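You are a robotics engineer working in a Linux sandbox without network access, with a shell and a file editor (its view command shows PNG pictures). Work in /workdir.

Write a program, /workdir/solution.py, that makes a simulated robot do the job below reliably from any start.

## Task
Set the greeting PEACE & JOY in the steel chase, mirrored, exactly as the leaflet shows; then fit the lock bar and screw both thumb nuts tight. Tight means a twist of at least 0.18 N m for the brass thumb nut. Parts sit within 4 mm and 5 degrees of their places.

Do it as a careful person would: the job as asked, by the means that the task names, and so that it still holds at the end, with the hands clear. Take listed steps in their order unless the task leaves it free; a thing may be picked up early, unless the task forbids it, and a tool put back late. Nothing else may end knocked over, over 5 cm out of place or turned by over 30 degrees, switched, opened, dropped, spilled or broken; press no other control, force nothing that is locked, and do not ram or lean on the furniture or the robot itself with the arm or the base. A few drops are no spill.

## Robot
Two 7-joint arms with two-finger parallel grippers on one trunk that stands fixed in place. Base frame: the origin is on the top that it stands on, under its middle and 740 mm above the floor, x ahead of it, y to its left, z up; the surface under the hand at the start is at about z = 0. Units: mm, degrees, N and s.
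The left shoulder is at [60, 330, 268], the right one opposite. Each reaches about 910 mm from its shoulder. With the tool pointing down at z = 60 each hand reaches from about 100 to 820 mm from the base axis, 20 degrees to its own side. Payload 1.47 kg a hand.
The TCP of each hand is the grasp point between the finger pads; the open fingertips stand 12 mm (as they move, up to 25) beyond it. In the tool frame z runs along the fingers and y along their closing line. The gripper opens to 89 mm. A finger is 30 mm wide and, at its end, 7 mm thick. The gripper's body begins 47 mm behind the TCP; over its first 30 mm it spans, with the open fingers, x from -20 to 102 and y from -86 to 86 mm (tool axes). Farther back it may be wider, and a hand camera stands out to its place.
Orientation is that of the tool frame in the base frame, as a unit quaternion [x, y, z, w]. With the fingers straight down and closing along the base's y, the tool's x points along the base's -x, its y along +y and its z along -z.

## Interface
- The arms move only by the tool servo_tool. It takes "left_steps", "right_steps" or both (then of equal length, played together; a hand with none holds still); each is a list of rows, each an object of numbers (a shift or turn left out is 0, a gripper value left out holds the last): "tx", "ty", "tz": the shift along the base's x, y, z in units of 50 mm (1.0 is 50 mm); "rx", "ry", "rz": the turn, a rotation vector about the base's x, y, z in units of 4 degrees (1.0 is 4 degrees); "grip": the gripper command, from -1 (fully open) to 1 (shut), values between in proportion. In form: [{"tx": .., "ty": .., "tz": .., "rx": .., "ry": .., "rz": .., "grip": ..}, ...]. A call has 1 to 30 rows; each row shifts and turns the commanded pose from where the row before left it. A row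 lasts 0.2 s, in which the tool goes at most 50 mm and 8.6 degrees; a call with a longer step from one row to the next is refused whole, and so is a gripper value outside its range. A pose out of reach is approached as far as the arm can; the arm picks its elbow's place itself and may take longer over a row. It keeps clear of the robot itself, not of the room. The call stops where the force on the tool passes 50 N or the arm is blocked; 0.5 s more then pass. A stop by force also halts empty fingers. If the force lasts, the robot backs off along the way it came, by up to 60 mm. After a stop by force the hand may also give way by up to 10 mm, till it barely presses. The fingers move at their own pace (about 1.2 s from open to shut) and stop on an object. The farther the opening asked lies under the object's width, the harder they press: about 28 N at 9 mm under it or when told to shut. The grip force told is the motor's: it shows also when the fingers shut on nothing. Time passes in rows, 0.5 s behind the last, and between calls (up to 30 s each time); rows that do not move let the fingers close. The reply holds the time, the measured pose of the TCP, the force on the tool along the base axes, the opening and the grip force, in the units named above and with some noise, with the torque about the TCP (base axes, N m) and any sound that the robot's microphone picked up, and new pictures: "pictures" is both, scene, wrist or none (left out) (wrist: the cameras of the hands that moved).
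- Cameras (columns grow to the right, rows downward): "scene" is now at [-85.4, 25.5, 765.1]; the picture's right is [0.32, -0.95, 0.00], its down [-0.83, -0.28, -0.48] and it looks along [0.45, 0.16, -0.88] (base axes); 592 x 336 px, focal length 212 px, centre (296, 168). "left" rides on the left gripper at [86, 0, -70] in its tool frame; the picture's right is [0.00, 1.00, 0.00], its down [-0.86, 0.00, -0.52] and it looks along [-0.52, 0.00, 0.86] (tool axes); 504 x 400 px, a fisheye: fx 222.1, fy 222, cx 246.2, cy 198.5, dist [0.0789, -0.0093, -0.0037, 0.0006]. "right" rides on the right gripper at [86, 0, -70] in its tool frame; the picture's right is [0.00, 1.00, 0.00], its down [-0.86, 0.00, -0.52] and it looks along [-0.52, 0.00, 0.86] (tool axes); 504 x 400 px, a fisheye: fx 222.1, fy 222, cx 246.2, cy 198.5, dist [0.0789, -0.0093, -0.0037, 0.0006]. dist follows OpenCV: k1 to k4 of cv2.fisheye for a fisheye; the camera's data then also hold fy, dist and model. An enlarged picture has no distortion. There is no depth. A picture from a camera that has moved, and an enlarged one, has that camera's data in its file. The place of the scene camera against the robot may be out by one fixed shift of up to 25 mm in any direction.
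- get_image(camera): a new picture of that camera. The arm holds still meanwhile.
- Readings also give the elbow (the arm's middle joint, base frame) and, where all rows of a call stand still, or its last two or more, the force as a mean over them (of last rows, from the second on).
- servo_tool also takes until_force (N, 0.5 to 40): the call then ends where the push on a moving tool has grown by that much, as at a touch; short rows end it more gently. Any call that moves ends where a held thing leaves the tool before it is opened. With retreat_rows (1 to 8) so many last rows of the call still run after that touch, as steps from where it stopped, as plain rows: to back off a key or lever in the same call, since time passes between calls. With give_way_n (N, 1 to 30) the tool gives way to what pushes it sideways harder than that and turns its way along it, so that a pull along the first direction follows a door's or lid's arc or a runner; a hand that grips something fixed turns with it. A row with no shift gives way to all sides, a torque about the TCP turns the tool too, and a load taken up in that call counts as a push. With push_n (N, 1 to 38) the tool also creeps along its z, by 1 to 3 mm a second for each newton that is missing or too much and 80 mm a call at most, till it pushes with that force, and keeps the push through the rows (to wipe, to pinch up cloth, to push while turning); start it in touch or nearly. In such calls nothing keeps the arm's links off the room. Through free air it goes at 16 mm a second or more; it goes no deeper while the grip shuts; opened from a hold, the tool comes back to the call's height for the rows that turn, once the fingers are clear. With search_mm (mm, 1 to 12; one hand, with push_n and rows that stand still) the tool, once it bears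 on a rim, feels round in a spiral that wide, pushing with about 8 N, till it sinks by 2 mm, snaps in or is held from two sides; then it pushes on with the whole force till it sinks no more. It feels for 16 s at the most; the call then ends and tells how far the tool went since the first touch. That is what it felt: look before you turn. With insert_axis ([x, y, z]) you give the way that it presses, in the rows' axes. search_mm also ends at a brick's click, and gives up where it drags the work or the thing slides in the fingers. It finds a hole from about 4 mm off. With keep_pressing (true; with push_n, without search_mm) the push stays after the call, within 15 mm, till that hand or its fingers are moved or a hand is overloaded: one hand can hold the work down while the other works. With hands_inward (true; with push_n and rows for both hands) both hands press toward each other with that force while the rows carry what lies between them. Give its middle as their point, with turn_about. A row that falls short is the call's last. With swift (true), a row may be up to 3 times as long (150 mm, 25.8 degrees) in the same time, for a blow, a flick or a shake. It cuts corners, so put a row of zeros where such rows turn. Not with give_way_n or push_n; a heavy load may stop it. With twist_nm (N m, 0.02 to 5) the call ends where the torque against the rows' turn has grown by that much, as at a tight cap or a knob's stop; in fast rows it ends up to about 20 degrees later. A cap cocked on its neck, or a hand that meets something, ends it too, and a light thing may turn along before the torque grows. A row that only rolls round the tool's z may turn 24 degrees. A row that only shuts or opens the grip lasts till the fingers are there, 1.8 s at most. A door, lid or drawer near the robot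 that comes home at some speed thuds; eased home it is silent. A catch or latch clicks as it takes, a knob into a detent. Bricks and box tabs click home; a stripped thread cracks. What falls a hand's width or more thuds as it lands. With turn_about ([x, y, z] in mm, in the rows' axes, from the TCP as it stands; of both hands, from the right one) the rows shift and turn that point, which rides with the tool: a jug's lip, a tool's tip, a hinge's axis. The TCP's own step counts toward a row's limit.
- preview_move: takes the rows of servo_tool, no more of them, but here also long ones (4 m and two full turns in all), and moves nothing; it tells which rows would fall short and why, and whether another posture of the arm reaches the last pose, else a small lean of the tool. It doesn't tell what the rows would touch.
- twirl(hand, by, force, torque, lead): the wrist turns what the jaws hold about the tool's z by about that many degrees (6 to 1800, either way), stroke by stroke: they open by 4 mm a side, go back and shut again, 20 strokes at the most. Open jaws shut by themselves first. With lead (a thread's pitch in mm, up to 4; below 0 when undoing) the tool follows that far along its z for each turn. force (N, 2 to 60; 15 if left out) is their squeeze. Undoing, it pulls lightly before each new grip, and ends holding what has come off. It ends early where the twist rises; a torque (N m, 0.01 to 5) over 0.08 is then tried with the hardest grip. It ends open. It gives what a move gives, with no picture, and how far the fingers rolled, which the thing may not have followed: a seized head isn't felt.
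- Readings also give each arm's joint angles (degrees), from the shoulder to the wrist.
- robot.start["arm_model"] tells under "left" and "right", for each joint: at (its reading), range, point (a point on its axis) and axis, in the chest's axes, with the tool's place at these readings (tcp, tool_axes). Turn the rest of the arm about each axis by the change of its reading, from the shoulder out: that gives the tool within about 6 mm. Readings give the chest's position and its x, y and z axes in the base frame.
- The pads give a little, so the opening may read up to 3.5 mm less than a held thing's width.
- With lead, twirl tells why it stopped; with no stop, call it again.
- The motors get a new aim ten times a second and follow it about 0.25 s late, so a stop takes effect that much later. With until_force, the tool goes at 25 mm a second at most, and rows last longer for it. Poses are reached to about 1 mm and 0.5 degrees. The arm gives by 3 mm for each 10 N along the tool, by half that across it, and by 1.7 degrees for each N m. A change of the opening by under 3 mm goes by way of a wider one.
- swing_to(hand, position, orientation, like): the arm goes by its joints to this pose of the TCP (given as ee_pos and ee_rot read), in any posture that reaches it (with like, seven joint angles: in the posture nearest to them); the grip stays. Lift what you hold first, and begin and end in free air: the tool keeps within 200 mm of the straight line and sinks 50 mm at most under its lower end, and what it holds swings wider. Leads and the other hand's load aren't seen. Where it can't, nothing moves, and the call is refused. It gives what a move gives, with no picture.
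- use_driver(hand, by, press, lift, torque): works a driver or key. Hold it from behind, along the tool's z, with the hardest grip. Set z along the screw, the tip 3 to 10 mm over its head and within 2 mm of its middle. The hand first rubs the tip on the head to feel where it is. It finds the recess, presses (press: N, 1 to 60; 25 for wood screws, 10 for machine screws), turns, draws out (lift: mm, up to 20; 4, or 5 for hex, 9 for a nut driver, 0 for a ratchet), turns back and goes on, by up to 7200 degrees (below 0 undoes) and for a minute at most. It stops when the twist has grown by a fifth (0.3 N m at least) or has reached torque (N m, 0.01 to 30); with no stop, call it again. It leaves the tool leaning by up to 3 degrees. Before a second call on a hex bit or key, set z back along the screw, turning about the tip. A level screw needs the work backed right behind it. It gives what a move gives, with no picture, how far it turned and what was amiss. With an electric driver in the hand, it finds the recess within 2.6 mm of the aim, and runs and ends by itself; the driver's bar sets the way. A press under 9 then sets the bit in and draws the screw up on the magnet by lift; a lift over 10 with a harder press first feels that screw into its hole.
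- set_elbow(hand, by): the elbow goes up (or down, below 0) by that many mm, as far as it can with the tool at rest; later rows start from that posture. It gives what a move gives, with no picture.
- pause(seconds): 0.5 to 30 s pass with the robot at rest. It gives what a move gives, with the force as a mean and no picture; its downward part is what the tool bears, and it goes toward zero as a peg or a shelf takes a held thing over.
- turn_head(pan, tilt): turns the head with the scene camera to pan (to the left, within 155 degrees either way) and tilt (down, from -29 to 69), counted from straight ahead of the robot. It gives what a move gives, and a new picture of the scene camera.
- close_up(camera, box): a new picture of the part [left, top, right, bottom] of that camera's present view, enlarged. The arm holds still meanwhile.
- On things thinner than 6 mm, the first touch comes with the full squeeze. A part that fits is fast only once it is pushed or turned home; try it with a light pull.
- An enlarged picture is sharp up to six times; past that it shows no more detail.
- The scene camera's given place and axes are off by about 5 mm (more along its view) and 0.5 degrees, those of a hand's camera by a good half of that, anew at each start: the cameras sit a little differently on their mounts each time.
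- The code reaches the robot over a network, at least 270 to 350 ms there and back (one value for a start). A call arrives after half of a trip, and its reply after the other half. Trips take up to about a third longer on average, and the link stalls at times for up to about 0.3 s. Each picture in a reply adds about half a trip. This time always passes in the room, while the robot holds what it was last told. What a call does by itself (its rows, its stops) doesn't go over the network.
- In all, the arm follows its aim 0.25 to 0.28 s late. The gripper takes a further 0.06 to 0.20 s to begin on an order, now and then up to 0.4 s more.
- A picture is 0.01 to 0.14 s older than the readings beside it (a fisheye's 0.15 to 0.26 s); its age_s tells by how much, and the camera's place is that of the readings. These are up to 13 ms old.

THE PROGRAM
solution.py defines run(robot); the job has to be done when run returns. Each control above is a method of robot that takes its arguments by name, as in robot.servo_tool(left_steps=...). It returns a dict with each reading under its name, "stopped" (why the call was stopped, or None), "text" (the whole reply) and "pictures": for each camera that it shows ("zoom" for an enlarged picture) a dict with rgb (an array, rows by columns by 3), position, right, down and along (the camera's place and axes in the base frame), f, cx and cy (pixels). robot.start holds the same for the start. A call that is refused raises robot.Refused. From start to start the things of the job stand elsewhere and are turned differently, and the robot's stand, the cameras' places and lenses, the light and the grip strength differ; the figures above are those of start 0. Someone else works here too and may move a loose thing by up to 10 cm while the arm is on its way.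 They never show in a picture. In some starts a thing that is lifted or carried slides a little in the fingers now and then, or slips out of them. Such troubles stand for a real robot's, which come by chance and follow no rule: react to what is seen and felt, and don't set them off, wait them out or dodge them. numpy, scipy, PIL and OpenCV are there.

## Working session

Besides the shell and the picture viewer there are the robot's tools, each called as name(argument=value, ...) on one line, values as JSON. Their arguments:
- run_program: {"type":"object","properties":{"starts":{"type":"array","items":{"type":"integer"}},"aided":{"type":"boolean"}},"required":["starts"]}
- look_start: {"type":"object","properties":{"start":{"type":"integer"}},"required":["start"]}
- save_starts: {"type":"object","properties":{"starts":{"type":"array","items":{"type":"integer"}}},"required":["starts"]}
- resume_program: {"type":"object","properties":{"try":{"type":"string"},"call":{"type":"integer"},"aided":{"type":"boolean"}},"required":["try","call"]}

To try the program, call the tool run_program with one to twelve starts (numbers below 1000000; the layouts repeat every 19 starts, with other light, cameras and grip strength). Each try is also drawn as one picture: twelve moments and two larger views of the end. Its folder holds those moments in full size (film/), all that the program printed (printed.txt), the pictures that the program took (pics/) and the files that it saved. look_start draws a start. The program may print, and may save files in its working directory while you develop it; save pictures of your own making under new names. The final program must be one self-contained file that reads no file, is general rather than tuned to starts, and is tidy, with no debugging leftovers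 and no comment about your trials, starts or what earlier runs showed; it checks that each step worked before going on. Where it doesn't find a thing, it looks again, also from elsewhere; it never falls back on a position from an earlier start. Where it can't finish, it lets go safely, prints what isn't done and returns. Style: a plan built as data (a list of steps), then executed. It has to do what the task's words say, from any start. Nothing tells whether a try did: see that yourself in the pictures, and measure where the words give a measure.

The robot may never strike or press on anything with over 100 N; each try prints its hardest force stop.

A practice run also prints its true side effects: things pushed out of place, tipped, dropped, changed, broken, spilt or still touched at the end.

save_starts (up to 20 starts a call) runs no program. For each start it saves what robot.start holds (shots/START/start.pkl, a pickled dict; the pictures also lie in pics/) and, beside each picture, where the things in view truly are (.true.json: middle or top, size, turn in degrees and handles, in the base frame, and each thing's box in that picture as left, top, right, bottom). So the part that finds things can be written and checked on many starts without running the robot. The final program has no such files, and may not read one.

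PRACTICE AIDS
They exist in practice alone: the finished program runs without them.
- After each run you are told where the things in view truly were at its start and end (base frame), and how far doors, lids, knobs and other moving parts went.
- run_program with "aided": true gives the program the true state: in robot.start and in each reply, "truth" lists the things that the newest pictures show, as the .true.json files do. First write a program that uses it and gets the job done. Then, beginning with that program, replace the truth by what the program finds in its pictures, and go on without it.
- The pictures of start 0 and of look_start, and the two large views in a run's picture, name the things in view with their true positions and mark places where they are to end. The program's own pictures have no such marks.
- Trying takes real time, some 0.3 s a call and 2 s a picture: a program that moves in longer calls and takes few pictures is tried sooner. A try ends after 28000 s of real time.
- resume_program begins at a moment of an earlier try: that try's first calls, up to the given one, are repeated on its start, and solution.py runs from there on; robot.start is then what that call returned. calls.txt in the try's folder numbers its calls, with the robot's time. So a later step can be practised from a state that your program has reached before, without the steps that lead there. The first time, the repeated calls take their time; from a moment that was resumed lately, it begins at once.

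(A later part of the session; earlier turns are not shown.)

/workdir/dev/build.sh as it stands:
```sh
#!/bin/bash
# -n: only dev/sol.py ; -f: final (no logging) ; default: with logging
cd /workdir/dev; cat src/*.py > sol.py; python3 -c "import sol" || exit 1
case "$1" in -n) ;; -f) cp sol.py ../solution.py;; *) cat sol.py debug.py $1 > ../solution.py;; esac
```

```bash
cd /workdir && cp dev/final_v3.py solution.py; cp -r dev/src dev/src_v4
echo "--- previews refused / out of reach on moves"; for r in runs/035_*; do echo $r $(grep -c 'preview' $r/out.txt) $(grep -v raise_elbow $r/out.txt | grep -c 'out of reach'); done
echo "--- low agreements"; grep -h -E " (sees|fit_held) " runs/035_*/out.txt | awk '{for(i=1;i<=NF;i++) if($i=="a" && $(i+1)<0.66) print}' | cut -c1-130 | head -30
grep -n "^AGREED\|AGREED," dev/src/40_vision.py | head -3
echo "--- nut held"; grep -h "fit_held nut" runs/035_*/out.txt | cut -c1-100
echo "--- nut release"; for r in runs/035_*; do awk '/== put the .* thumb/{f=1} /== screw/{f=0} f' $r/out.txt | grep -E "start_nut.servo|lambda>.start_nut" | cut -c1-190; done
```

```text
--- previews refused / out of reach on moves
runs/035_start100 0 0
runs/035_start101 0 0
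runs/035_start103 0 0
runs/035_start104 0 0
runs/035_start108 0 0
runs/035_start110 0 0
runs/035_start112 0 0
runs/035_start114 0 0
--- low agreements
   v177 sees ['E'] (161.3 375.6 0.0|-117.9 0.0 0.0) d (0.3 0.1 0.0|0.1 0.0 0.0) a 0.64 
   v209 fit_held ['E'] (334.2 292.3 44.9|-84.6 15.3 0.1) d (0.2 1.9 0.3|-0.1 0.2 0.0) a 0.45 in chase (17.8 29.1 44.9|0.2 15.3 0.1
   v452 sees ['&'] (283.6 127.0 0.0|-81.6 0.0 0.0) d (-0.2 0.3 0.0|1.8 0.0 0.0) a 0.09 
   v636 fit_held ['nut'] (276.9 197.8 47.1|-84.8 -15.9 1.4) d (1.7 -0.4 2.7|-0.0 -1.4 1.0) a 0.34 in chase (105.9 -35.8 47.1|0.0 -
   v636 fit_held ['nut'] (275.8 204.8 46.1|-84.8 6.8 -0.1) d (1.2 -0.9 1.7|0.0 -8.7 -0.5) a 0.51 in chase (98.7 -36.2 46.1|-0.0 6.
   v636 fit_held ['nut'] (276.4 203.8 45.0|-84.8 -20.1 0.1) d (5.9 -0.3 0.7|0.1 -16.5 -0.3) a 0.30 in chase (99.8 -35.7 45.0|-0.0 
   v9 sees ['nut'] (431.4 174.5 0.0|0.0 0.0 0.0) d (0.0 0.1 0.0|0.0 0.0 0.0) a 0.50 
   v9 sees ['C'] (448.2 89.6 0.0|-103.1 0.0 0.0) d (-0.1 0.0 0.0|0.6 0.0 0.0) a 0.58 
   v9 sees ['spacer'] (361.4 81.4 0.0|93.9 0.0 0.0) d (-0.0 -0.0 0.0|0.1 0.0 0.0) a 0.59 
   v97 sees ['E'] (168.2 -1.9 0.0|-116.6 0.0 0.0) d (-0.2 0.3 0.0|-2.5 0.0 0.0) a 0.08 
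   v688 sees ['spacer'] (264.5 188.1 8.0|-92.0 0.0 0.0) d (1.1 0.1 0.0|-0.6 0.0 0.0) a 0.56 in chase (73.6 -28.4 8.0|-0.6 0.0 0.0)
   v688 sees ['nut'] (332.0 158.1 20.0|-91.5 0.0 0.0) d (0.3 -0.1 0.0|0.0 0.0 0.0) a 0.47 in chase (102.0 39.9 20.0|0.0 0.0 0.0)
   v8 sees ['spacer'] (336.8 89.8 0.0|87.3 0.0 0.0) d (-0.0 -0.0 0.0|-0.0 0.0 0.0) a 0.65 
   v72 fit_held ['star'] (296.0 359.6 41.3|-92.3 -8.5 0.2) d (-6.1 -0.2 -1.4|0.0 -0.2 0.0) a 0.49 in chase (-86.9 27.1 41.3|-0.2 -
   v72 fit_held ['star'] (296.2 360.7 35.5|-92.7 -21.0 0.3) d (-10.3 -0.1 -5.5|-0.4 -6.7 -0.1) a 0.36 in chase (-88.0 27.3 35.5|-0
   v72 fit_held ['star'] (297.1 352.3 50.2|-91.3 -12.0 0.4) d (11.8 1.2 6.2|1.1 -12.8 0.2) a 0.48 in chase (-79.7 28.5 50.2|0.8 -1
   v72 fit_held ['star'] (297.1 351.8 50.8|-91.4 -12.7 0.3) d (11.7 1.2 6.3|1.0 -9.4 0.1) a 0.49 in chase (-79.1 28.5 50.8|0.7 -12
   v129 sees ['C'] (410.1 78.9 0.0|-105.1 0.0 0.0) d (0.8 0.0 0.0|-1.1 0.0 0.0) a 0.10 
   v498 fit_held ['&'] (233.2 199.7 43.9|-92.0 -11.3 0.4) d (5.4 0.6 0.5|-0.3 -10.9 -0.0) a 0.43 in chase (76.0 -29.5 43.9|0.1 -11
   v498 fit_held ['&'] (233.3 201.8 39.4|-91.7 8.8 0.4) d (4.6 0.6 -3.7|-0.1 5.2 -0.0) a 0.30 in chase (73.8 -29.6 39.4|0.4 8.8 0.
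   v498 fit_held ['&'] (233.2 199.4 43.9|-92.1 -13.1 0.4) d (4.6 0.6 0.2|-0.4 -8.7 -0.0) a 0.40 in chase (76.3 -29.5 43.9|0.0 -13.
   v498 fit_held ['&'] (233.1 201.7 39.4|-92.7 9.3 0.5) d (6.4 0.4 -3.3|-1.1 0.7 0.2) a 0.26 in chase (73.9 -29.7 39.4|-0.5 9.3 0.
   v498 fit_held ['&'] (233.2 199.4 44.1|-92.0 -14.1 0.4) d (3.2 0.6 0.1|-0.4 -4.7 -0.1) a 0.37 in chase (76.3 -29.6 44.1|0.1 -14.
   v498 fit_held ['&'] (233.1 201.5 39.3|-92.8 9.8 0.6) d (8.6 0.4 -2.6|-1.2 -4.8 0.3) a 0.25 in chase (74.1 -29.7 39.3|-0.6 9.8 0
   v498 fit_held ['&'] (233.1 199.2 44.4|-92.3 -16.4 0.3) d (1.8 0.5 0.1|-0.6 -1.0 -0.2) a 0.32 in chase (76.4 -29.6 44.4|-0.2 -16
   v498 fit_held ['&'] (233.1 203.6 45.4|-92.5 9.1 0.5) d (-4.3 0.4 1.2|-0.9 0.5 0.2) a 0.28 in chase (72.0 -29.8 45.4|-0.4 9.1 0.
   v498 fit_held ['&'] (233.0 205.0 46.3|-91.1 15.0 0.5) d (-4.2 0.3 1.3|0.4 0.4 -0.1) a 0.23 in chase (70.7 -29.9 46.3|1.0 15.0 0
   v498 fit_held ['&'] (232.7 207.0 43.4|-96.9 -1.6 0.4) d (2.1 -0.2 0.1|-5.3 -1.3 -0.0) a 0.15 in chase (68.7 -30.4 43.4|-4.8 -1.
   v498 fit_held ['&'] (233.1 207.0 43.1|-94.9 0.7 0.5) d (3.2 0.3 -0.1|-3.2 -2.9 0.3) a 0.16 in chase (68.7 -29.9 43.1|-2.7 0.7 0
   v498 fit_held ['&'] (232.8 205.7 43.2|-95.2 -4.4 0.4) d (2.2 -0.0 -0.4|-3.6 -0.0 -0.3) a 0.19 in chase (69.9 -30.2 43.2|-3.1 -4
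--- nut held
   v586 fit_held nut d (1.4 0.1 -0.1|0.0 -0.0 -0.6) a 0.86
   v636 fit_held nut d (0.4 -0.8 -0.2|-0.0 -0.3 0.1) a 0.87
   v596 fit_held nut d (-0.6 0.0 0.3|0.0 -0.0 -0.4) a 0.84
   v649 fit_held nut d (0.2 -0.7 0.2|-0.0 0.0 -0.0) a 0.84
   v650 fit_held nut d (-0.4 0.1 -0.0|0.0 -0.0 -0.4) a 0.81
   v699 fit_held nut d (0.6 -0.4 0.1|-0.0 0.1 -0.2) a 0.82
   v599 fit_held nut d (0.4 1.1 -2.3|-0.0 0.0 -0.1) a 0.83
   v651 fit_held nut d (-0.6 0.4 -0.5|0.3 -0.3 0.2) a 0.82
   v582 fit_held nut d (0.8 0.3 -0.4|-0.0 0.0 -0.4) a 0.84
   v635 fit_held nut d (-0.3 0.4 -0.2|0.0 -0.1 -0.0) a 0.82
   v553 fit_held nut d (-0.5 0.2 -0.1|0.0 -0.2 0.0) a 0.81
   v688 fit_held nut d (-1.4 0.4 -0.4|0.0 -0.0 -0.2) a 0.86
   v611 fit_held nut d (-0.1 0.6 -0.5|0.0 -0.0 -0.4) a 0.85
   v661 fit_held nut d (2.3 -0.1 -0.3|-0.0 0.1 -0.2) a 0.88
   v580 fit_held nut d (-0.2 1.0 -0.7|-0.0 0.2 -0.4) a 0.80
   v635 fit_held nut d (-0.4 -0.7 -0.4|-0.0 -0.1 0.2) a 0.83
--- nut release
#591 t781 L <lambda>.start_nut [3, 5] (352.1 209.3 62.2|5.2 -0.4 0.2) load (101.1 40.9 25.9|-0.2 0.2 -0.1) w 24.2 F [-1.4, 1.6, 5.6] J3 -20 EY 348  
#643 t999 L <lambda>.start_nut [3, 5] (271.6 200.4 61.1|94.8 -0.3 0.4) load (102.2 -41.4 25.7|-0.2 0.1 0.2) w 24.2 F [1.9, 1.6, 4.2] J3 13 EY 348  
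#603 t810 L <lambda>.start_nut [3, 5] (330.1 158.3 62.1|-1.4 -0.3 0.2) load (101.7 40.2 26.1|-0.2 0.1 -0.1) w 23.9 F [-4.5, 3.4, 5.3] J3 -14 EY 335  
#654 t1027 L <lambda>.start_nut [3, 5] (251.9 159.9 63.7|118.6 -0.6 0.2) load (102.6 -40.2 26.2|0.0 0.5 -0.2) w 26.2 F [-5.9, 1.5, 5.2] J3 20 EY 345  
#656 t904 L <lambda>.start_nut [3, 5] (302.8 170.5 62.5|-1.6 -0.5 -0.1) load (101.7 39.9 26.1|-0.0 -0.0 -0.2) w 25.9 F [-2.1, 1.1, 6.0] J3 -7 EY 353  
#705 t1117 L <lambda>.start_nut [3, 5] (223.0 172.9 62.2|-32.4 -0.0 -0.5) load (101.8 -40.4 26.0|0.0 -0.0 -0.2) w 24.1 F [-2.7, 1.6, 5.9] J3 -20 EY 438  
#603 t837 L <lambda>.start_nut [3, 5] (306.7 195.4 62.6|23.1 -0.4 0.3) load (101.6 40.6 25.1|0.0 -0.1 0.0) w 24.1 F [-4.5, 1.4, 3.9] J3 -18 EY 373  
#658 t1051 L <lambda>.start_nut [3, 5] (235.4 162.9 62.3|142.8 -0.8 0.1) load (101.0 -40.5 25.4|-0.1 0.4 -0.0) w 26.2 F [-6.1, 1.2, 5.8] J3 -7 EY 396  
#589 t823 L <lambda>.start_nut [3, 5] (285.2 158.6 63.0|7.4 -0.7 0.6) load (101.3 40.4 26.2|0.3 0.5 -0.2) w 25.4 F [-3.2, 5.1, 3.3] J3 -2 EY 352  
#642 t1047 L <lambda>.start_nut [3, 5] (208.3 148.7 62.2|96.6 0.2 0.0) load (101.2 -41.0 25.8|-0.1 0.1 -0.1) w 25.8 F [-1.4, 3.6, 7.7] J3 4 EY 402  
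#559 t745 L <lambda>.start_nut [3, 5] (306.0 160.7 61.8|90.2 0.2 0.0) load (101.3 39.9 25.8|0.2 -0.0 0.3) w 26.0 F [-3.3, 3.4, 5.3] J3 -1 EY 340  
#692 t1077 L <lambda>.start_nut [3, 5] (227.7 162.1 60.2|0.1 -0.2 -0.0) load (102.0 -40.8 25.6|-0.3 0.3 -0.0) w 24.0 F [-4.0, 5.4, 8.0] J3 -10 EY 407  
#615 t870 L <lambda>.start_nut [3, 5] (341.2 158.7 61.0|6.5 -0.2 0.2) load (100.9 40.0 25.4|-0.2 0.1 -0.0) w 25.3 F [-0.5, 3.4, 5.5] J3 -6 EY 327  
#668 t1089 L <lambda>.start_nut [3, 5] (260.3 148.3 61.7|-23.0 0.1 0.7) load (101.3 -40.2 25.6|0.0 0.5 -0.1) w 24.0 F [0.6, 6.0, 4.2] J3 10 EY 350  
#587 t797 L <lambda>.start_nut [3, 5] (290.0 110.9 61.8|47.1 -0.2 0.1) load (101.7 39.9 25.2|89.9 -0.2 -0.1) w 25.4 F [0.5, 3.0, 4.2] J3 8 EY 324  
#641 t1018 L <lambda>.start_nut [3, 5] (212.2 128.7 61.8|137.5 -0.6 -0.2) load (101.3 -40.9 25.6|0.4 0.1 0.0) w 25.6 F [-2.2, 2.8, 5.5] J3 20 EY 364  
```

```bash
cd /workdir && echo "--- twirls"; for r in runs/035_*; do echo $r $(grep -c 'tighten_nut \[1800' $r/out.txt) $(grep -c 'torque asked for' $r/out.txt); done; for r in runs/035_start114 runs/035_start112; do awk '/== set Y/{f=1} /== set O/{f=0} f' $r/out.txt | grep -E "reach_for.feel|sees|pick|put_down|release" | cut -c1-170 | head -11; done
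```

```text
--- twirls
runs/035_start100 6 2
runs/035_start101 6 2
runs/035_start103 6 2
runs/035_start104 6 2
runs/035_start108 6 2
runs/035_start110 6 2
runs/035_start112 6 2
runs/035_start114 6 2
   v347 sees ['Y'] (144.4 383.8 0.0|-83.9 0.0 0.0) d (0.7 -0.4 0.0|0.1 0.0 0.0) a 0.90 
#351 t478 L reach_for.feel [6, 3.0] (157.9 385.4 32.4|-173.8 -30.4 -0.1)  w 38.1 F [0.6, -0.1, 0.7] J3 -5 EY 322  
   v352 sees ['Y'] (144.5 383.8 0.0|-83.9 0.0 0.0) d (0.0 0.1 0.0|0.0 0.0 0.0) a 0.79 
#353 t480 L pick.grip [1] (158.5 385.5 32.5|-173.8 -30.4 -0.1)  w 28.8 F [0.4, -0.2, 1.0] J3 -5 EY 324  
#354 t482 L pick.move [4] (171.9 391.9 75.7|-173.8 -30.4 -0.3) load (-142.0 -150.4 43.2|18.8 0.1 0.0) w 28.8 F [0.8, 0.1, -0.8] J3 -5 EY 313  
#357 t486 L put_down.move [3] (220.3 413.6 52.7|-114.0 -30.4 -0.2) load (-164.6 -97.3 20.2|78.5 0.1 0.0) w 28.8 F [0.1, 0.2, 0.1] J3 -16 EY 337  
#358 t488 L put_down.feel [7, 3.0] (220.3 413.3 37.3|-113.6 -30.5 -0.2) load (-164.2 -97.1 4.8|78.9 0.0 -0.1) w 28.8 F [-0.2, -0.8, -0.3] J3 -16 EY 349  
#359 t491 L put_down.feel [6, 3.0] (220.0 413.4 32.3|-113.6 -30.4 -0.2) load (-164.3 -97.4 -0.2|78.9 0.0 0.0) w 28.8 F [0.6, -0.5, 0.7] J3 -16 EY 348 STOP stopped in row 
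#360 t492 L release.grip [1] (219.9 413.4 32.2|-113.6 -30.5 -0.2)  w 37.7 F [-0.1, -0.4, -0.7] J3 -16 EY 348  
   v363 sees ['Y'] (214.4 400.5 0.0|-23.7 0.0 0.0) d (-0.1 0.0 0.0|0.3 0.0 0.0) a 0.87 
   v370 sees ['Y'] (214.0 401.1 0.0|-23.7 0.0 0.0) d (-0.7 0.4 0.0|0.0 0.0 0.0) a 0.97 
   v347 sees ['Y'] (129.4 399.8 0.0|-97.5 0.0 0.0) d (0.7 0.2 0.0|0.1 0.0 0.0) a 0.97 
#352 t508 L reach_for.feel [7, 3.0] (130.8 422.5 30.4|-97.2 -30.0 -0.1)  w 44.7 F [0.0, -1.7, -0.5] J3 -20 EY 300  
   v353 sees ['Y'] (129.4 400.0 0.0|-97.4 0.0 0.0) d (-0.2 -0.0 0.0|0.1 0.0 0.0) a 0.81 
#354 t511 L pick.grip [1] (130.9 422.7 30.6|-97.2 -30.0 -0.1)  w 35.9 F [-0.1, 0.1, 0.5] J3 -20 EY 299  
#355 t512 L pick.move [4] (140.0 434.6 73.4|-97.2 -30.0 -0.1) load (-173.8 -129.9 42.8|-14.2 0.0 0.0) w 35.9 F [-0.4, -1.1, -0.4] J3 -18 EY 268  
#358 t517 L put_down.move [3] (196.7 473.3 50.9|-37.4 -29.7 0.3) load (-213.3 -47.6 20.2|45.8 0.3 0.3) w 35.9 F [-0.4, -0.9, -0.3] J3 -21 EY 268  
#359 t519 L put_down.feel [7, 3.0] (195.7 473.9 37.0|-37.1 -30.1 -0.4) load (-213.6 -48.6 6.4|45.7 -0.1 -0.3) w 35.9 F [0.2, 0.8, -0.4] J3 -24 EY 292  
#360 t522 L put_down.feel [8, 3.0] (196.8 472.5 30.7|-37.6 -30.1 -0.0) load (-212.1 -47.6 0.1|45.4 -0.1 0.0) w 35.9 F [0.6, -0.7, 1.3] J3 -25 EY 302 STOP stopped in row 8
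#361 t524 L release.grip [1] (196.8 472.4 30.6|-37.6 -30.1 -0.0)  w 45.0 F [0.5, -0.5, 0.0] J3 -25 EY 302  
   v364 sees ['Y'] (214.6 458.4 0.0|-37.4 0.0 0.0) d (-0.0 -1.7 0.0|0.2 0.0 0.0) a 0.93 
   v372 sees ['Y'] (214.4 458.6 0.0|-37.3 0.0 0.0) d (-0.2 0.0 0.0|0.1 0.0 0.0) a 0.93 
```

```bash
cd /workdir/dev && ./build.sh -f && cp ../solution.py final_v4.py && cd .. && diff dev/final_v3.py solution.py; awk 'length>100' solution.py | wc -l; python3 -m pyflakes solution.py 2>&1 | head -3; grep -n -i -E "open\(|pickle|truth|debug|_log" solution.py
```

```text
1048a1049
> POST_BERTH = 9.0
1182c1183
<         lack = max(5 - clearance([pose], LOOKING_OPENING, [self.post]), 0)
---
>         lack = max(POST_BERTH - clearance([pose], LOOKING_OPENING, [self.post]), 0)
1409a1411,1416
>     def reconsider(self, parts):
>         """Have parts looked for anew, and let the grasps that failed be tried again."""
>         self.failed_grasps.clear()
>         for part in parts:
>             self.lose(part)
> 
1638c1645
<         width, back, tips, yaws = NUT_SIZE[0], 0.0, 14.5, range(0, 360, 30)
---
>         width, back, tips, yaws = NUT_SIZE[0], 0.0, 10.5, range(0, 360, 30)
1655,1656c1662,1666
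< def fetching_grips(part, stance, boxes=()):
<     """For each lean of the hand, its best grip to take a part as it lies into a stance."""
---
> def fetching_grips(part, stance, boxes):
>     """For each lean of the hand, its best grip to take a part as it lies into a stance.
> 
>     The room kept free round the arms' feet is known only roughly, so they get a wide berth.
>     """
1657a1668
>     posts = [box for box in boxes if isinstance(box, Post)]
1677c1688,1690
<             costs = np.where(room > 0.3, weakness + np.maximum(2.5 - room, 0) / 2, np.inf)
---
>             berth = clearances(part.pose @ tools, width + play, posts)
>             tightness = np.maximum(2.5 - room, 0) / 2 + np.maximum(POST_BERTH - berth, 0) / 4
>             costs = np.where(room > 0.3, weakness + tightness, np.inf)
1854a1868
>             bench.reconsider(parts)
1883c1897
<     hand.move(shifted(hand.pose, (0, 0, max(CARRY - part.corners()[:, 2].min(), 0))), stride=10)
---
>     hand.move(hand.raised(hand.pose, max(CARRY - part.corners()[:, 2].min(), 0)), stride=10)
1932a1947
>     posts = [hand.post for hand in bench.hands]
1936c1951
<                      for grip in fetching_grips(Part(part.kind, stance), goal)]
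---
>                      for grip in fetching_grips(Part(part.kind, stance), goal, posts)]
1942,1943c1957
<     for part in fallen_parts(bench):
<         bench.lose(part)
---
>     bench.reconsider(fallen_parts(bench))
2048c2062,2065
<     """Turn a nut down onto the bar till it takes the torque, centring on it anew for each bout."""
---
>     """Turn a nut down onto the bar till it takes the torque, centring on it anew for each bout.
> 
>     It is held higher up than for carrying, so that the fingers stay above the type as it sinks.
>     """
2050c2067,2068
<     hand, grip = hand_for(bench, nut, fitting_grips("nut"))
---
>     grips = [replace(grip, pose=backed(grip.pose, 4)) for grip in fitting_grips("nut")]
>     hand, grip = hand_for(bench, nut, grips)
0
python3.13: No module named pyflakes
```

run_program(starts=[119,120,121,122,123,124,125,126,127])

```text
start 119: the program ran to its end; ended at 1232 s after 692 calls; force stops 0; side effects: none; picture: runs/036_start119/film.png
truly, at the start (base frame, mm): steel type chase middle [304.0, 307.0, 16.0], turned -85.0 degrees; red star type middle [195.0, 67.0, 12.0], turned -135.0 degrees; letter e type middle [161.0, 376.0, 12.0], turned -118.0 degrees; letter c type middle [407.0, 117.0, 12.0], turned -96.0 degrees; letter a type middle [347.0, 547.0, 12.0], turned -79.0 degrees; letter e type middle [262.0, 22.0, 12.0], turned -66.0 degrees; letter p type middle [278.0, 499.0, 12.0], turned -115.0 degrees; red star type middle [310.0, 646.0, 12.0], turned -69.0 degrees; grey spacer middle [343.0, 483.0, 10.0], turned -104.0 degrees; green tree type middle [385.0, 62.0, 12.0], turned -68.0 degrees; letter y type middle [104.0, 454.0, 12.0], turned -121.0 degrees; letter o type middle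 [82.0, 197.0, 12.0], turned -101.0 degrees; letter j type middle [268.0, 583.0, 12.0], turned -62.0 degrees; ampersand type middle [284.0, 127.0, 12.0], turned -83.0 degrees; grey spacer middle [351.0, 119.0, 10.0], turned -78.0 degrees; alloy lock bar middle [416.0, 448.0, 6.0], turned -7.0 degrees
truly, at the end (base frame, mm): steel type chase middle [303.0, 307.0, 16.0], turned -85.0 degrees; red star type middle [338.0, 240.0, 20.0], turned -85.0 degrees; letter e type middle [333.0, 291.0, 20.0], turned -85.0 degrees; letter c type middle [328.0, 348.0, 20.0], turned -85.0 degrees; letter a type middle [330.0, 319.0, 20.0], turned -85.0 degrees; letter e type middle [326.0, 373.0, 20.0], turned -85.0 degrees; letter p type middle [335.0, 267.0, 20.0], turned -85.0 degrees; red star type middle [324.0, 399.0, 20.0], turned -85.0 degrees; grey spacer middle [281.0, 233.0, 18.0], turned -85.0 degrees; green tree type middle [269.0, 371.0, 20.0], turned -85.0 degrees; letter y type middle [272.0, 344.0, 20.0], turned -85.0 degrees; letter o type middle [274.0, 314.0, 20.0], turned -85.0 degrees; letter j type middle [276.0, 290.0, 20.0], turned -85.0 degrees; ampersand type middle [279.0, 263.0, 20.0], turned -85.0 degrees; grey spacer middle [266.0, 397.0, 18.0], turned -85.0 degrees; alloy lock bar middle [313.0, 205.0, 14.0], turned -85.0 degrees
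set E as block 2 of line 1: the E is not where it should be
Done: the greeting is set and locked.

start 120: the program ran to its end; ended at 1165 s after 679 calls; force stops 0; side effects: none; picture: runs/036_start120/film.png
truly, at the start (base frame, mm): steel type chase middle [294.0, 261.0, 16.0], turned -92.0 degrees; red star type middle [227.0, -9.0, 12.0], turned -77.0 degrees; letter e type middle [222.0, 473.0, 12.0], turned -104.0 degrees; letter c type middle [448.0, 89.0, 12.0], turned -103.0 degrees; letter a type middle [330.0, 565.0, 12.0], turned -51.0 degrees; letter e type middle [168.0, -2.0, 12.0], turned -114.0 degrees; letter p type middle [292.0, 439.0, 12.0], turned -120.0 degrees; red star type middle [353.0, 492.0, 12.0], turned -124.0 degrees; grey spacer middle [418.0, 446.0, 10.0], turned -61.0 degrees; green tree type middle [388.0, -22.0, 12.0], turned -71.0 degrees; letter y type middle [134.0, 400.0, 12.0], turned -132.0 degrees; letter o type middle [115.0, 138.0, 12.0], turned -67.0 degrees; letter j type middle [212.0, 526.0, 12.0], turned -91.0 degrees; ampersand type middle [271.0, 96.0, 12.0], turned -92.0 degrees; grey spacer middle [361.0, 81.0, 10.0], turned -87.0 degrees; alloy lock bar middle [398.0, 336.0, 6.0], turned 3.0 degrees
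truly, at the end (base frame, mm): steel type chase middle [294.0, 261.0, 16.0], turned -92.0 degrees; red star type middle [325.0, 350.0, 20.0], turned -92.0 degrees; letter e type middle [322.0, 241.0, 20.0], turned -92.0 degrees; letter c type middle [324.0, 299.0, 20.0], turned -92.0 degrees; letter a type middle [322.0, 269.0, 20.0], turned -92.0 degrees; letter e type middle [324.0, 324.0, 20.0], turned -92.0 degrees; letter p type middle [321.0, 218.0, 20.0], turned -92.0 degrees; red star type middle [320.0, 190.0, 20.0], turned -92.0 degrees; grey spacer middle [268.0, 354.0, 18.0], turned -92.0 degrees; green tree type middle [268.0, 328.0, 20.0], turned -92.0 degrees; letter y type middle [266.0, 301.0, 20.0], turned -92.0 degrees; letter o type middle [265.0, 271.0, 20.0], turned -92.0 degrees; letter j type middle [265.0, 246.0, 20.0], turned -92.0 degrees; ampersand type middle [265.0, 219.0, 20.0], turned -92.0 degrees; grey spacer middle [263.0, 189.0, 18.0], turned -92.0 degrees; alloy lock bar middle [291.0, 160.0, 14.0], turned -91.0 degrees
set E as block 2 of line 1: the E is not where it should be
Done: the greeting is set and locked.

start 121: the program ran to its end; ended at 1130 s after 619 calls; force stops 0; side effects: none; picture: runs/036_start121/film.png
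truly, at the start (base frame, mm): steel type chase middle [288.0, 285.0, 16.0], turned -89.0 degrees; red star type middle [186.0, 67.0, 12.0], turned -105.0 degrees; letter e type middle [200.0, 453.0, 12.0], turned -103.0 degrees; letter c type middle [422.0, 87.0, 12.0], turned -64.0 degrees; letter a type middle [329.0, 561.0, 12.0], turned -76.0 degrees; letter e type middle [343.0, 23.0, 12.0], turned -79.0 degrees; letter p type middle [286.0, 461.0, 12.0], turned -83.0 degrees; red star type middle [416.0, 553.0, 12.0], turned -77.0 degrees; grey spacer middle [386.0, 448.0, 10.0], turned -108.0 degrees; green tree type middle [404.0, 11.0, 12.0], turned -74.0 degrees; letter y type middle [193.0, 542.0, 12.0], turned -59.0 degrees; letter o type middle [142.0, 174.0, 12.0], turned -77.0 degrees; letter j type middle [253.0, 550.0, 12.0], turned -67.0 degrees; ampersand type middle [278.0, 89.0, 12.0], turned -104.0 degrees; grey spacer middle [347.0, 77.0, 10.0], turned -89.0 degrees; alloy lock bar middle [416.0, 297.0, 6.0], turned -4.0 degrees
truly, at the end (base frame, mm): steel type chase middle [288.0, 285.0, 16.0], turned -89.0 degrees; red star type middle [317.0, 214.0, 20.0], turned -90.0 degrees; letter e type middle [317.0, 267.0, 20.0], turned -90.0 degrees; letter c type middle [315.0, 324.0, 20.0], turned -89.0 degrees; letter a type middle [316.0, 294.0, 20.0], turned -89.0 degrees; letter e type middle [315.0, 349.0, 20.0], turned -89.0 degrees; letter p type middle [316.0, 242.0, 20.0], turned -89.0 degrees; red star type middle [315.0, 375.0, 20.0], turned -89.0 degrees; grey spacer middle [260.0, 213.0, 18.0], turned -89.0 degrees; green tree type middle [259.0, 351.0, 20.0], turned -89.0 degrees; letter y type middle [259.0, 324.0,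 20.0], turned -89.0 degrees; letter o type middle [259.0, 294.0, 20.0], turned -89.0 degrees; letter j type middle [259.0, 270.0, 20.0], turned -89.0 degrees; ampersand type middle [259.0, 243.0, 20.0], turned -89.0 degrees; grey spacer middle [258.0, 377.0, 18.0], turned -89.0 degrees; alloy lock bar middle [289.0, 184.0, 14.0], turned -89.0 degrees
Done: the greeting is set and locked.

start 122: the program ran to its end; ended at 1296 s after 749 calls; force stops 0; side effects: none; picture: runs/036_start122/film.png
truly, at the start (base frame, mm): steel type chase middle [266.0, 273.0, 16.0], turned -92.0 degrees; red star type middle [194.0, -15.0, 12.0], turned -110.0 degrees; letter e type middle [225.0, 479.0, 12.0], turned -59.0 degrees; letter c type middle [410.0, 79.0, 12.0], turned -104.0 degrees; letter a type middle [352.0, 520.0, 12.0], turned -47.0 degrees; letter e type middle [294.0, -24.0, 12.0], turned -126.0 degrees; letter p type middle [288.0, 462.0, 12.0], turned -75.0 degrees; red star type middle [437.0, 533.0, 12.0], turned -86.0 degrees; grey spacer middle [375.0, 457.0, 10.0], turned -64.0 degrees; green tree type middle [444.0, 7.0, 12.0], turned -105.0 degrees; letter y type middle [124.0, 493.0, 12.0], turned -86.0 degrees; letter o type middle [148.0, 92.0, 12.0], turned -119.0 degrees; letter j type middle [204.0, 536.0, 12.0], turned -98.0 degrees; ampersand type middle [277.0, 97.0, 12.0], turned -97.0 degrees; grey spacer middle [337.0, 89.0, 10.0], turned -93.0 degrees; alloy lock bar middle [410.0, 353.0, 6.0], turned -14.0 degrees
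truly, at the end (base frame, mm): steel type chase middle [266.0, 273.0, 16.0], turned -92.0 degrees; red star type middle [297.0, 362.0, 20.0], turned -92.0 degrees; letter e type middle [293.0, 253.0, 20.0], turned -92.0 degrees; letter c type middle [296.0, 311.0, 20.0], turned -92.0 degrees; letter a type middle [294.0, 281.0, 20.0], turned -92.0 degrees; letter e type middle [296.0, 336.0, 20.0], turned -92.0 degrees; letter p type middle [293.0, 230.0, 20.0], turned -92.0 degrees; red star type middle [292.0, 202.0, 20.0], turned -92.0 degrees; grey spacer middle [235.0, 202.0, 18.0], turned -92.0 degrees; green tree type middle [240.0, 341.0, 20.0], turned -92.0 degrees; letter y type middle [239.0, 314.0, 20.0], turned -92.0 degrees; letter o type middle [237.0, 284.0, 20.0], turned -92.0 degrees; letter j type middle [236.0, 259.0, 20.0], turned -92.0 degrees; ampersand type middle [235.0, 232.0, 20.0], turned -92.0 degrees; grey spacer middle [240.0, 366.0, 18.0], turned -92.0 degrees; alloy lock bar middle [262.0, 171.0, 14.0], turned -92.0 degrees
set Y as block 3 of line 2: the Y slipped out of the fingers
put the lower thumb nut on its stud: the nut slipped out of the fingers
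Done: the greeting is set and locked.

start 123: the program ran to its end; ended at 1232 s after 706 calls; force stops 0; side effects: none; picture: runs/036_start123/film.png
truly, at the start (base frame, mm): steel type chase middle [231.0, 274.0, 16.0], turned -67.0 degrees; red star type middle [168.0, 6.0, 12.0], turned -124.0 degrees; letter e type middle [183.0, 462.0, 12.0], turned -120.0 degrees; letter c type middle [441.0, 75.0, 12.0], turned -100.0 degrees; letter a type middle [283.0, 567.0, 12.0], turned -85.0 degrees; letter e type middle [296.0, -6.0, 12.0], turned -62.0 degrees; letter p type middle [283.0, 450.0, 12.0], turned -96.0 degrees; red star type middle [463.0, 543.0, 12.0], turned -62.0 degrees; grey spacer middle [361.0, 459.0, 10.0], turned -72.0 degrees; green tree type middle [425.0, -2.0, 12.0], turned -56.0 degrees; letter y type middle [103.0, 490.0, 12.0], turned -132.0 degrees; letter o type middle [144.0, 91.0, 12.0], turned -85.0 degrees; letter j type middle [379.0, 539.0, 12.0], turned -85.0 degrees; ampersand type middle [279.0, 70.0, 12.0], turned -84.0 degrees; grey spacer middle [353.0, 95.0, 10.0], turned -80.0 degrees; alloy lock bar middle [384.0, 347.0, 6.0], turned 4.0 degrees
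truly, at the end (base frame, mm): steel type chase middle [230.0, 273.0, 16.0], turned -67.0 degrees; red star type middle [221.0, 367.0, 20.0], turned -67.0 degrees; letter e type middle [263.0, 267.0, 20.0], turned -67.0 degrees; letter c type middle [242.0, 320.0, 20.0], turned -67.0 degrees; letter a type middle [253.0, 293.0, 20.0], turned -67.0 degrees; letter e type middle [232.0, 343.0, 20.0], turned -67.0 degrees; letter p type middle [273.0, 245.0, 20.0], turned -67.0 degrees; red star type middle [284.0, 220.0, 20.0], turned -67.0 degrees; grey spacer middle [232.0, 196.0, 18.0], turned -67.0 degrees; green tree type middle [178.0, 324.0, 20.0], turned -67.0 degrees; letter y type middle [188.0, 299.0, 20.0], turned -67.0 degrees; letter o type middle [200.0, 271.0, 20.0], turned -67.0 degrees; letter j type middle [210.0, 248.0, 20.0], turned -67.0 degrees; ampersand type middle [221.0, 224.0, 20.0], turned -67.0 degrees; grey spacer middle [168.0, 347.0, 18.0], turned -67.0 degrees; alloy lock bar middle [270.0, 180.0, 14.0], turned -67.0 degrees
set C as block 3 of line 1: the fingers met something beside the C
Done: the greeting is set and locked.

start 124: the program ran to its end; ended at 1240 s after 695 calls; force stops 0; side effects: none; picture: runs/036_start124/film.png
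truly, at the start (base frame, mm): steel type chase middle [229.0, 274.0, 16.0], turned -64.0 degrees; red star type middle [205.0, 16.0, 12.0], turned -90.0 degrees; letter e type middle [243.0, 464.0, 12.0], turned -69.0 degrees; letter c type middle [454.0, 94.0, 12.0], turned -83.0 degrees; letter a type middle [260.0, 565.0, 12.0], turned -82.0 degrees; letter e type middle [309.0, 70.0, 12.0], turned -82.0 degrees; letter p type middle [336.0, 461.0, 12.0], turned -105.0 degrees; red star type middle [328.0, 565.0, 12.0], turned -55.0 degrees; grey spacer middle [413.0, 438.0, 10.0], turned -83.0 degrees; green tree type middle [340.0, -16.0, 12.0], turned -78.0 degrees; letter y type middle [144.0, 485.0, 12.0], turned -104.0 degrees; letter o type middle [232.0, 82.0, 12.0], turned -118.0 degrees; letter j type middle [289.0, 514.0, 12.0], turned -88.0 degrees; ampersand type middle [382.0, 215.0, 12.0], turned -100.0 degrees; grey spacer middle [366.0, 85.0, 10.0], turned -83.0 degrees; alloy lock bar middle [377.0, 338.0, 6.0], turned 4.0 degrees
truly, at the end (base frame, mm): steel type chase middle [229.0, 274.0, 16.0], turned -65.0 degrees; red star type middle [216.0, 367.0, 20.0], turned -65.0 degrees; letter e type middle [263.0, 269.0, 20.0], turned -65.0 degrees; letter c type middle [238.0, 321.0, 20.0], turned -65.0 degrees; letter a type middle [251.0, 294.0, 20.0], turned -65.0 degrees; letter e type middle [227.0, 344.0, 20.0], turned -65.0 degrees; letter p type middle [273.0, 248.0, 20.0], turned -65.0 degrees; red star type middle [284.0, 223.0, 20.0], turned -64.0 degrees; grey spacer middle [234.0, 196.0, 18.0], turned -65.0 degrees; green tree type middle [175.0, 322.0, 20.0], turned -65.0 degrees; letter y type middle [187.0, 297.0,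 20.0], turned -65.0 degrees; letter o type middle [199.0, 270.0, 20.0], turned -65.0 degrees; letter j type middle [210.0, 248.0, 20.0], turned -65.0 degrees; ampersand type middle [221.0, 224.0, 20.0], turned -65.0 degrees; grey spacer middle [164.0, 345.0, 18.0], turned -65.0 degrees; alloy lock bar middle [273.0, 182.0, 14.0], turned -64.0 degrees
set spacer as block 1 of line 2: the spacer is not where it should be
Done: the greeting is set and locked.

start 125: the program ran to its end; ended at 1260 s after 689 calls; force stops 0; side effects: none; picture: runs/036_start125/film.png
truly, at the start (base frame, mm): steel type chase middle [296.0, 251.0, 16.0], turned -95.0 degrees; red star type middle [222.0, -34.0, 12.0], turned -124.0 degrees; letter e type middle [183.0, 443.0, 12.0], turned -76.0 degrees; letter c type middle [413.0, 45.0, 12.0], turned -83.0 degrees; letter a type middle [353.0, 498.0, 12.0], turned -95.0 degrees; letter e type middle [287.0, -1.0, 12.0], turned -117.0 degrees; letter p type middle [182.0, 393.0, 12.0], turned -99.0 degrees; red star type middle [359.0, 560.0, 12.0], turned -112.0 degrees; grey spacer middle [345.0, 444.0, 10.0], turned -109.0 degrees; green tree type middle [357.0, 8.0, 12.0], turned -79.0 degrees; letter y type middle [227.0, 501.0, 12.0], turned -121.0 degrees; letter o type middle [187.0, 82.0, 12.0], turned -88.0 degrees; letter j type middle [240.0, 555.0, 12.0], turned -97.0 degrees; ampersand type middle [175.0, 156.0, 12.0], turned -96.0 degrees; grey spacer middle [351.0, 65.0, 10.0], turned -81.0 degrees; alloy lock bar middle [432.0, 319.0, 6.0], turned -4.0 degrees
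truly, at the end (base frame, mm): steel type chase middle [296.0, 251.0, 16.0], turned -95.0 degrees; red star type middle [318.0, 179.0, 20.0], turned -95.0 degrees; letter e type middle [323.0, 230.0, 20.0], turned -95.0 degrees; letter c type middle [328.0, 287.0, 20.0], turned -95.0 degrees; letter a type middle [325.0, 257.0, 20.0], turned -95.0 degrees; letter e type middle [329.0, 312.0, 20.0], turned -95.0 degrees; letter p type middle [321.0, 206.0, 20.0], turned -95.0 degrees; red star type middle [332.0, 338.0, 20.0], turned -95.0 degrees; grey spacer middle [262.0, 181.0, 18.0], turned -95.0 degrees; green tree type middle [273.0, 320.0, 20.0], turned -95.0 degrees; letter y type middle [271.0, 292.0, 20.0], turned -95.0 degrees; letter o type middle [268.0, 263.0, 20.0], turned -95.0 degrees; letter j type middle [266.0, 238.0, 20.0], turned -95.0 degrees; ampersand type middle [265.0, 211.0, 20.0], turned -95.0 degrees; grey spacer middle [275.0, 345.0, 18.0], turned -95.0 degrees; alloy lock bar middle [287.0, 150.0, 14.0], turned -94.0 degrees
Done: the greeting is set and locked.

start 126: the program ran to its end; ended at 1412 s after 799 calls; force stops 0; side effects: none; picture: runs/036_start126/film.png
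truly, at the start (base frame, mm): steel type chase middle [239.0, 259.0, 16.0], turned -100.0 degrees; red star type middle [209.0, 9.0, 12.0], turned -112.0 degrees; letter e type middle [289.0, 426.0, 12.0], turned -98.0 degrees; letter c type middle [409.0, 21.0, 12.0], turned -89.0 degrees; letter a type middle [264.0, 566.0, 12.0], turned -104.0 degrees; letter e type middle [351.0, -20.0, 12.0], turned -73.0 degrees; letter p type middle [281.0, 470.0, 12.0], turned -90.0 degrees; red star type middle [465.0, 430.0, 12.0], turned -90.0 degrees; grey spacer middle [347.0, 457.0, 10.0], turned -96.0 degrees; green tree type middle [284.0, -39.0, 12.0], turned -54.0 degrees; letter y type middle [187.0, 548.0, 12.0], turned -105.0 degrees; letter o type middle [283.0, 87.0, 12.0], turned -79.0 degrees; letter j type middle [195.0, 473.0, 12.0], turned -88.0 degrees; ampersand type middle [345.0, 72.0, 12.0], turned -73.0 degrees; grey spacer middle [388.0, 148.0, 10.0], turned -89.0 degrees; alloy lock bar middle [456.0, 319.0, 6.0], turned -12.0 degrees
truly, at the end (base frame, mm): steel type chase middle [239.0, 259.0, 16.0], turned -100.0 degrees; red star type middle [283.0, 343.0, 20.0], turned -100.0 degrees; letter e type middle [263.0, 236.0, 20.0], turned -100.0 degrees; letter c type middle [274.0, 293.0, 20.0], turned -100.0 degrees; letter a type middle [268.0, 263.0, 20.0], turned -100.0 degrees; letter e type middle [277.0, 317.0, 20.0], turned -100.0 degrees; letter p type middle [260.0, 212.0, 20.0], turned -100.0 degrees; red star type middle [254.0, 185.0, 20.0], turned -100.0 degrees; grey spacer middle [198.0, 193.0, 18.0], turned -100.0 degrees; green tree type middle [223.0, 330.0, 20.0], turned -100.0 degrees; letter y type middle [218.0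, 303.0, 20.0], turned -100.0 degrees; letter o type middle [213.0, 274.0, 20.0], turned -100.0 degrees; letter j type middle [208.0, 249.0, 20.0], turned -100.0 degrees; ampersand type middle [203.0, 223.0, 20.0], turned -100.0 degrees; grey spacer middle [227.0, 355.0, 18.0], turned -100.0 degrees; alloy lock bar middle [221.0, 160.0, 14.0], turned -100.0 degrees
set spacer as block 1 of line 2: the spacer slipped out of the fingers
set & as block 6 of line 2: the & slipped out of the fingers
Done: the greeting is set and locked.

start 127: the program ran to its end; ended at 1423 s after 794 calls; force stops 0; side effects: none; picture: runs/036_start127/film.png
truly, at the start (base frame, mm): steel type chase middle [236.0, 255.0, 16.0], turned -83.0 degrees; red star type middle [152.0, 6.0, 12.0], turned -107.0 degrees; letter e type middle [235.0, 452.0, 12.0], turned -82.0 degrees; letter c type middle [436.0, 60.0, 12.0], turned -116.0 degrees; letter a type middle [361.0, 521.0, 12.0], turned -82.0 degrees; letter e type middle [292.0, -6.0, 12.0], turned -94.0 degrees; letter p type middle [325.0, 431.0, 12.0], turned -79.0 degrees; red star type middle [474.0, 536.0, 12.0], turned -52.0 degrees; grey spacer middle [417.0, 439.0, 10.0], turned -78.0 degrees; green tree type middle [349.0, -26.0, 12.0], turned -93.0 degrees; letter y type middle [107.0, 425.0, 12.0], turned -53.0 degrees; letter o type middle [89.0, 156.0, 12.0], turned -103.0 degrees; letter j type middle [259.0, 498.0, 12.0], turned -119.0 degrees; ampersand type middle [328.0, 76.0, 12.0], turned -82.0 degrees; grey spacer middle [409.0, 159.0, 10.0], turned -62.0 degrees; alloy lock bar middle [398.0, 337.0, 6.0], turned 12.0 degrees
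truly, at the end (base frame, mm): steel type chase middle [235.0, 255.0, 16.0], turned -83.0 degrees; red star type middle [253.0, 348.0, 20.0], turned -83.0 degrees; letter e type middle [266.0, 240.0, 20.0], turned -83.0 degrees; letter c type middle [259.0, 297.0, 20.0], turned -83.0 degrees; letter a type middle [263.0, 268.0, 20.0], turned -83.0 degrees; letter e type middle [255.0, 322.0, 20.0], turned -83.0 degrees; letter p type middle [269.0, 217.0, 20.0], turned -83.0 degrees; red star type middle [272.0, 188.0, 20.0], turned -82.0 degrees; grey spacer middle [216.0, 180.0, 18.0], turned -83.0 degrees; green tree type middle [199.0, 318.0, 20.0], turned -83.0 degrees; letter y type middle [203.0, 291.0, 20.0], turned -83.0 degrees; letter o type middle [206.0, 261.0, 20.0], turned -83.0 degrees; letter j type middle [209.0, 237.0, 20.0], turned -83.0 degrees; ampersand type middle [212.0, 210.0, 20.0], turned -83.0 degrees; grey spacer middle [196.0, 343.0, 18.0], turned -83.0 degrees; alloy lock bar middle [248.0, 155.0, 14.0], turned -83.0 degrees
set star as block 1 of line 1: the star slipped out of the fingers
set spacer as block 1 of line 2: the spacer slipped out of the fingers
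put the lock bar on the studs: the bar slipped out of the fingers
Done: the greeting is set and locked.
```

```bash
cd /workdir; cmp solution.py dev/final_v4.py
```

```text
(no output)
```

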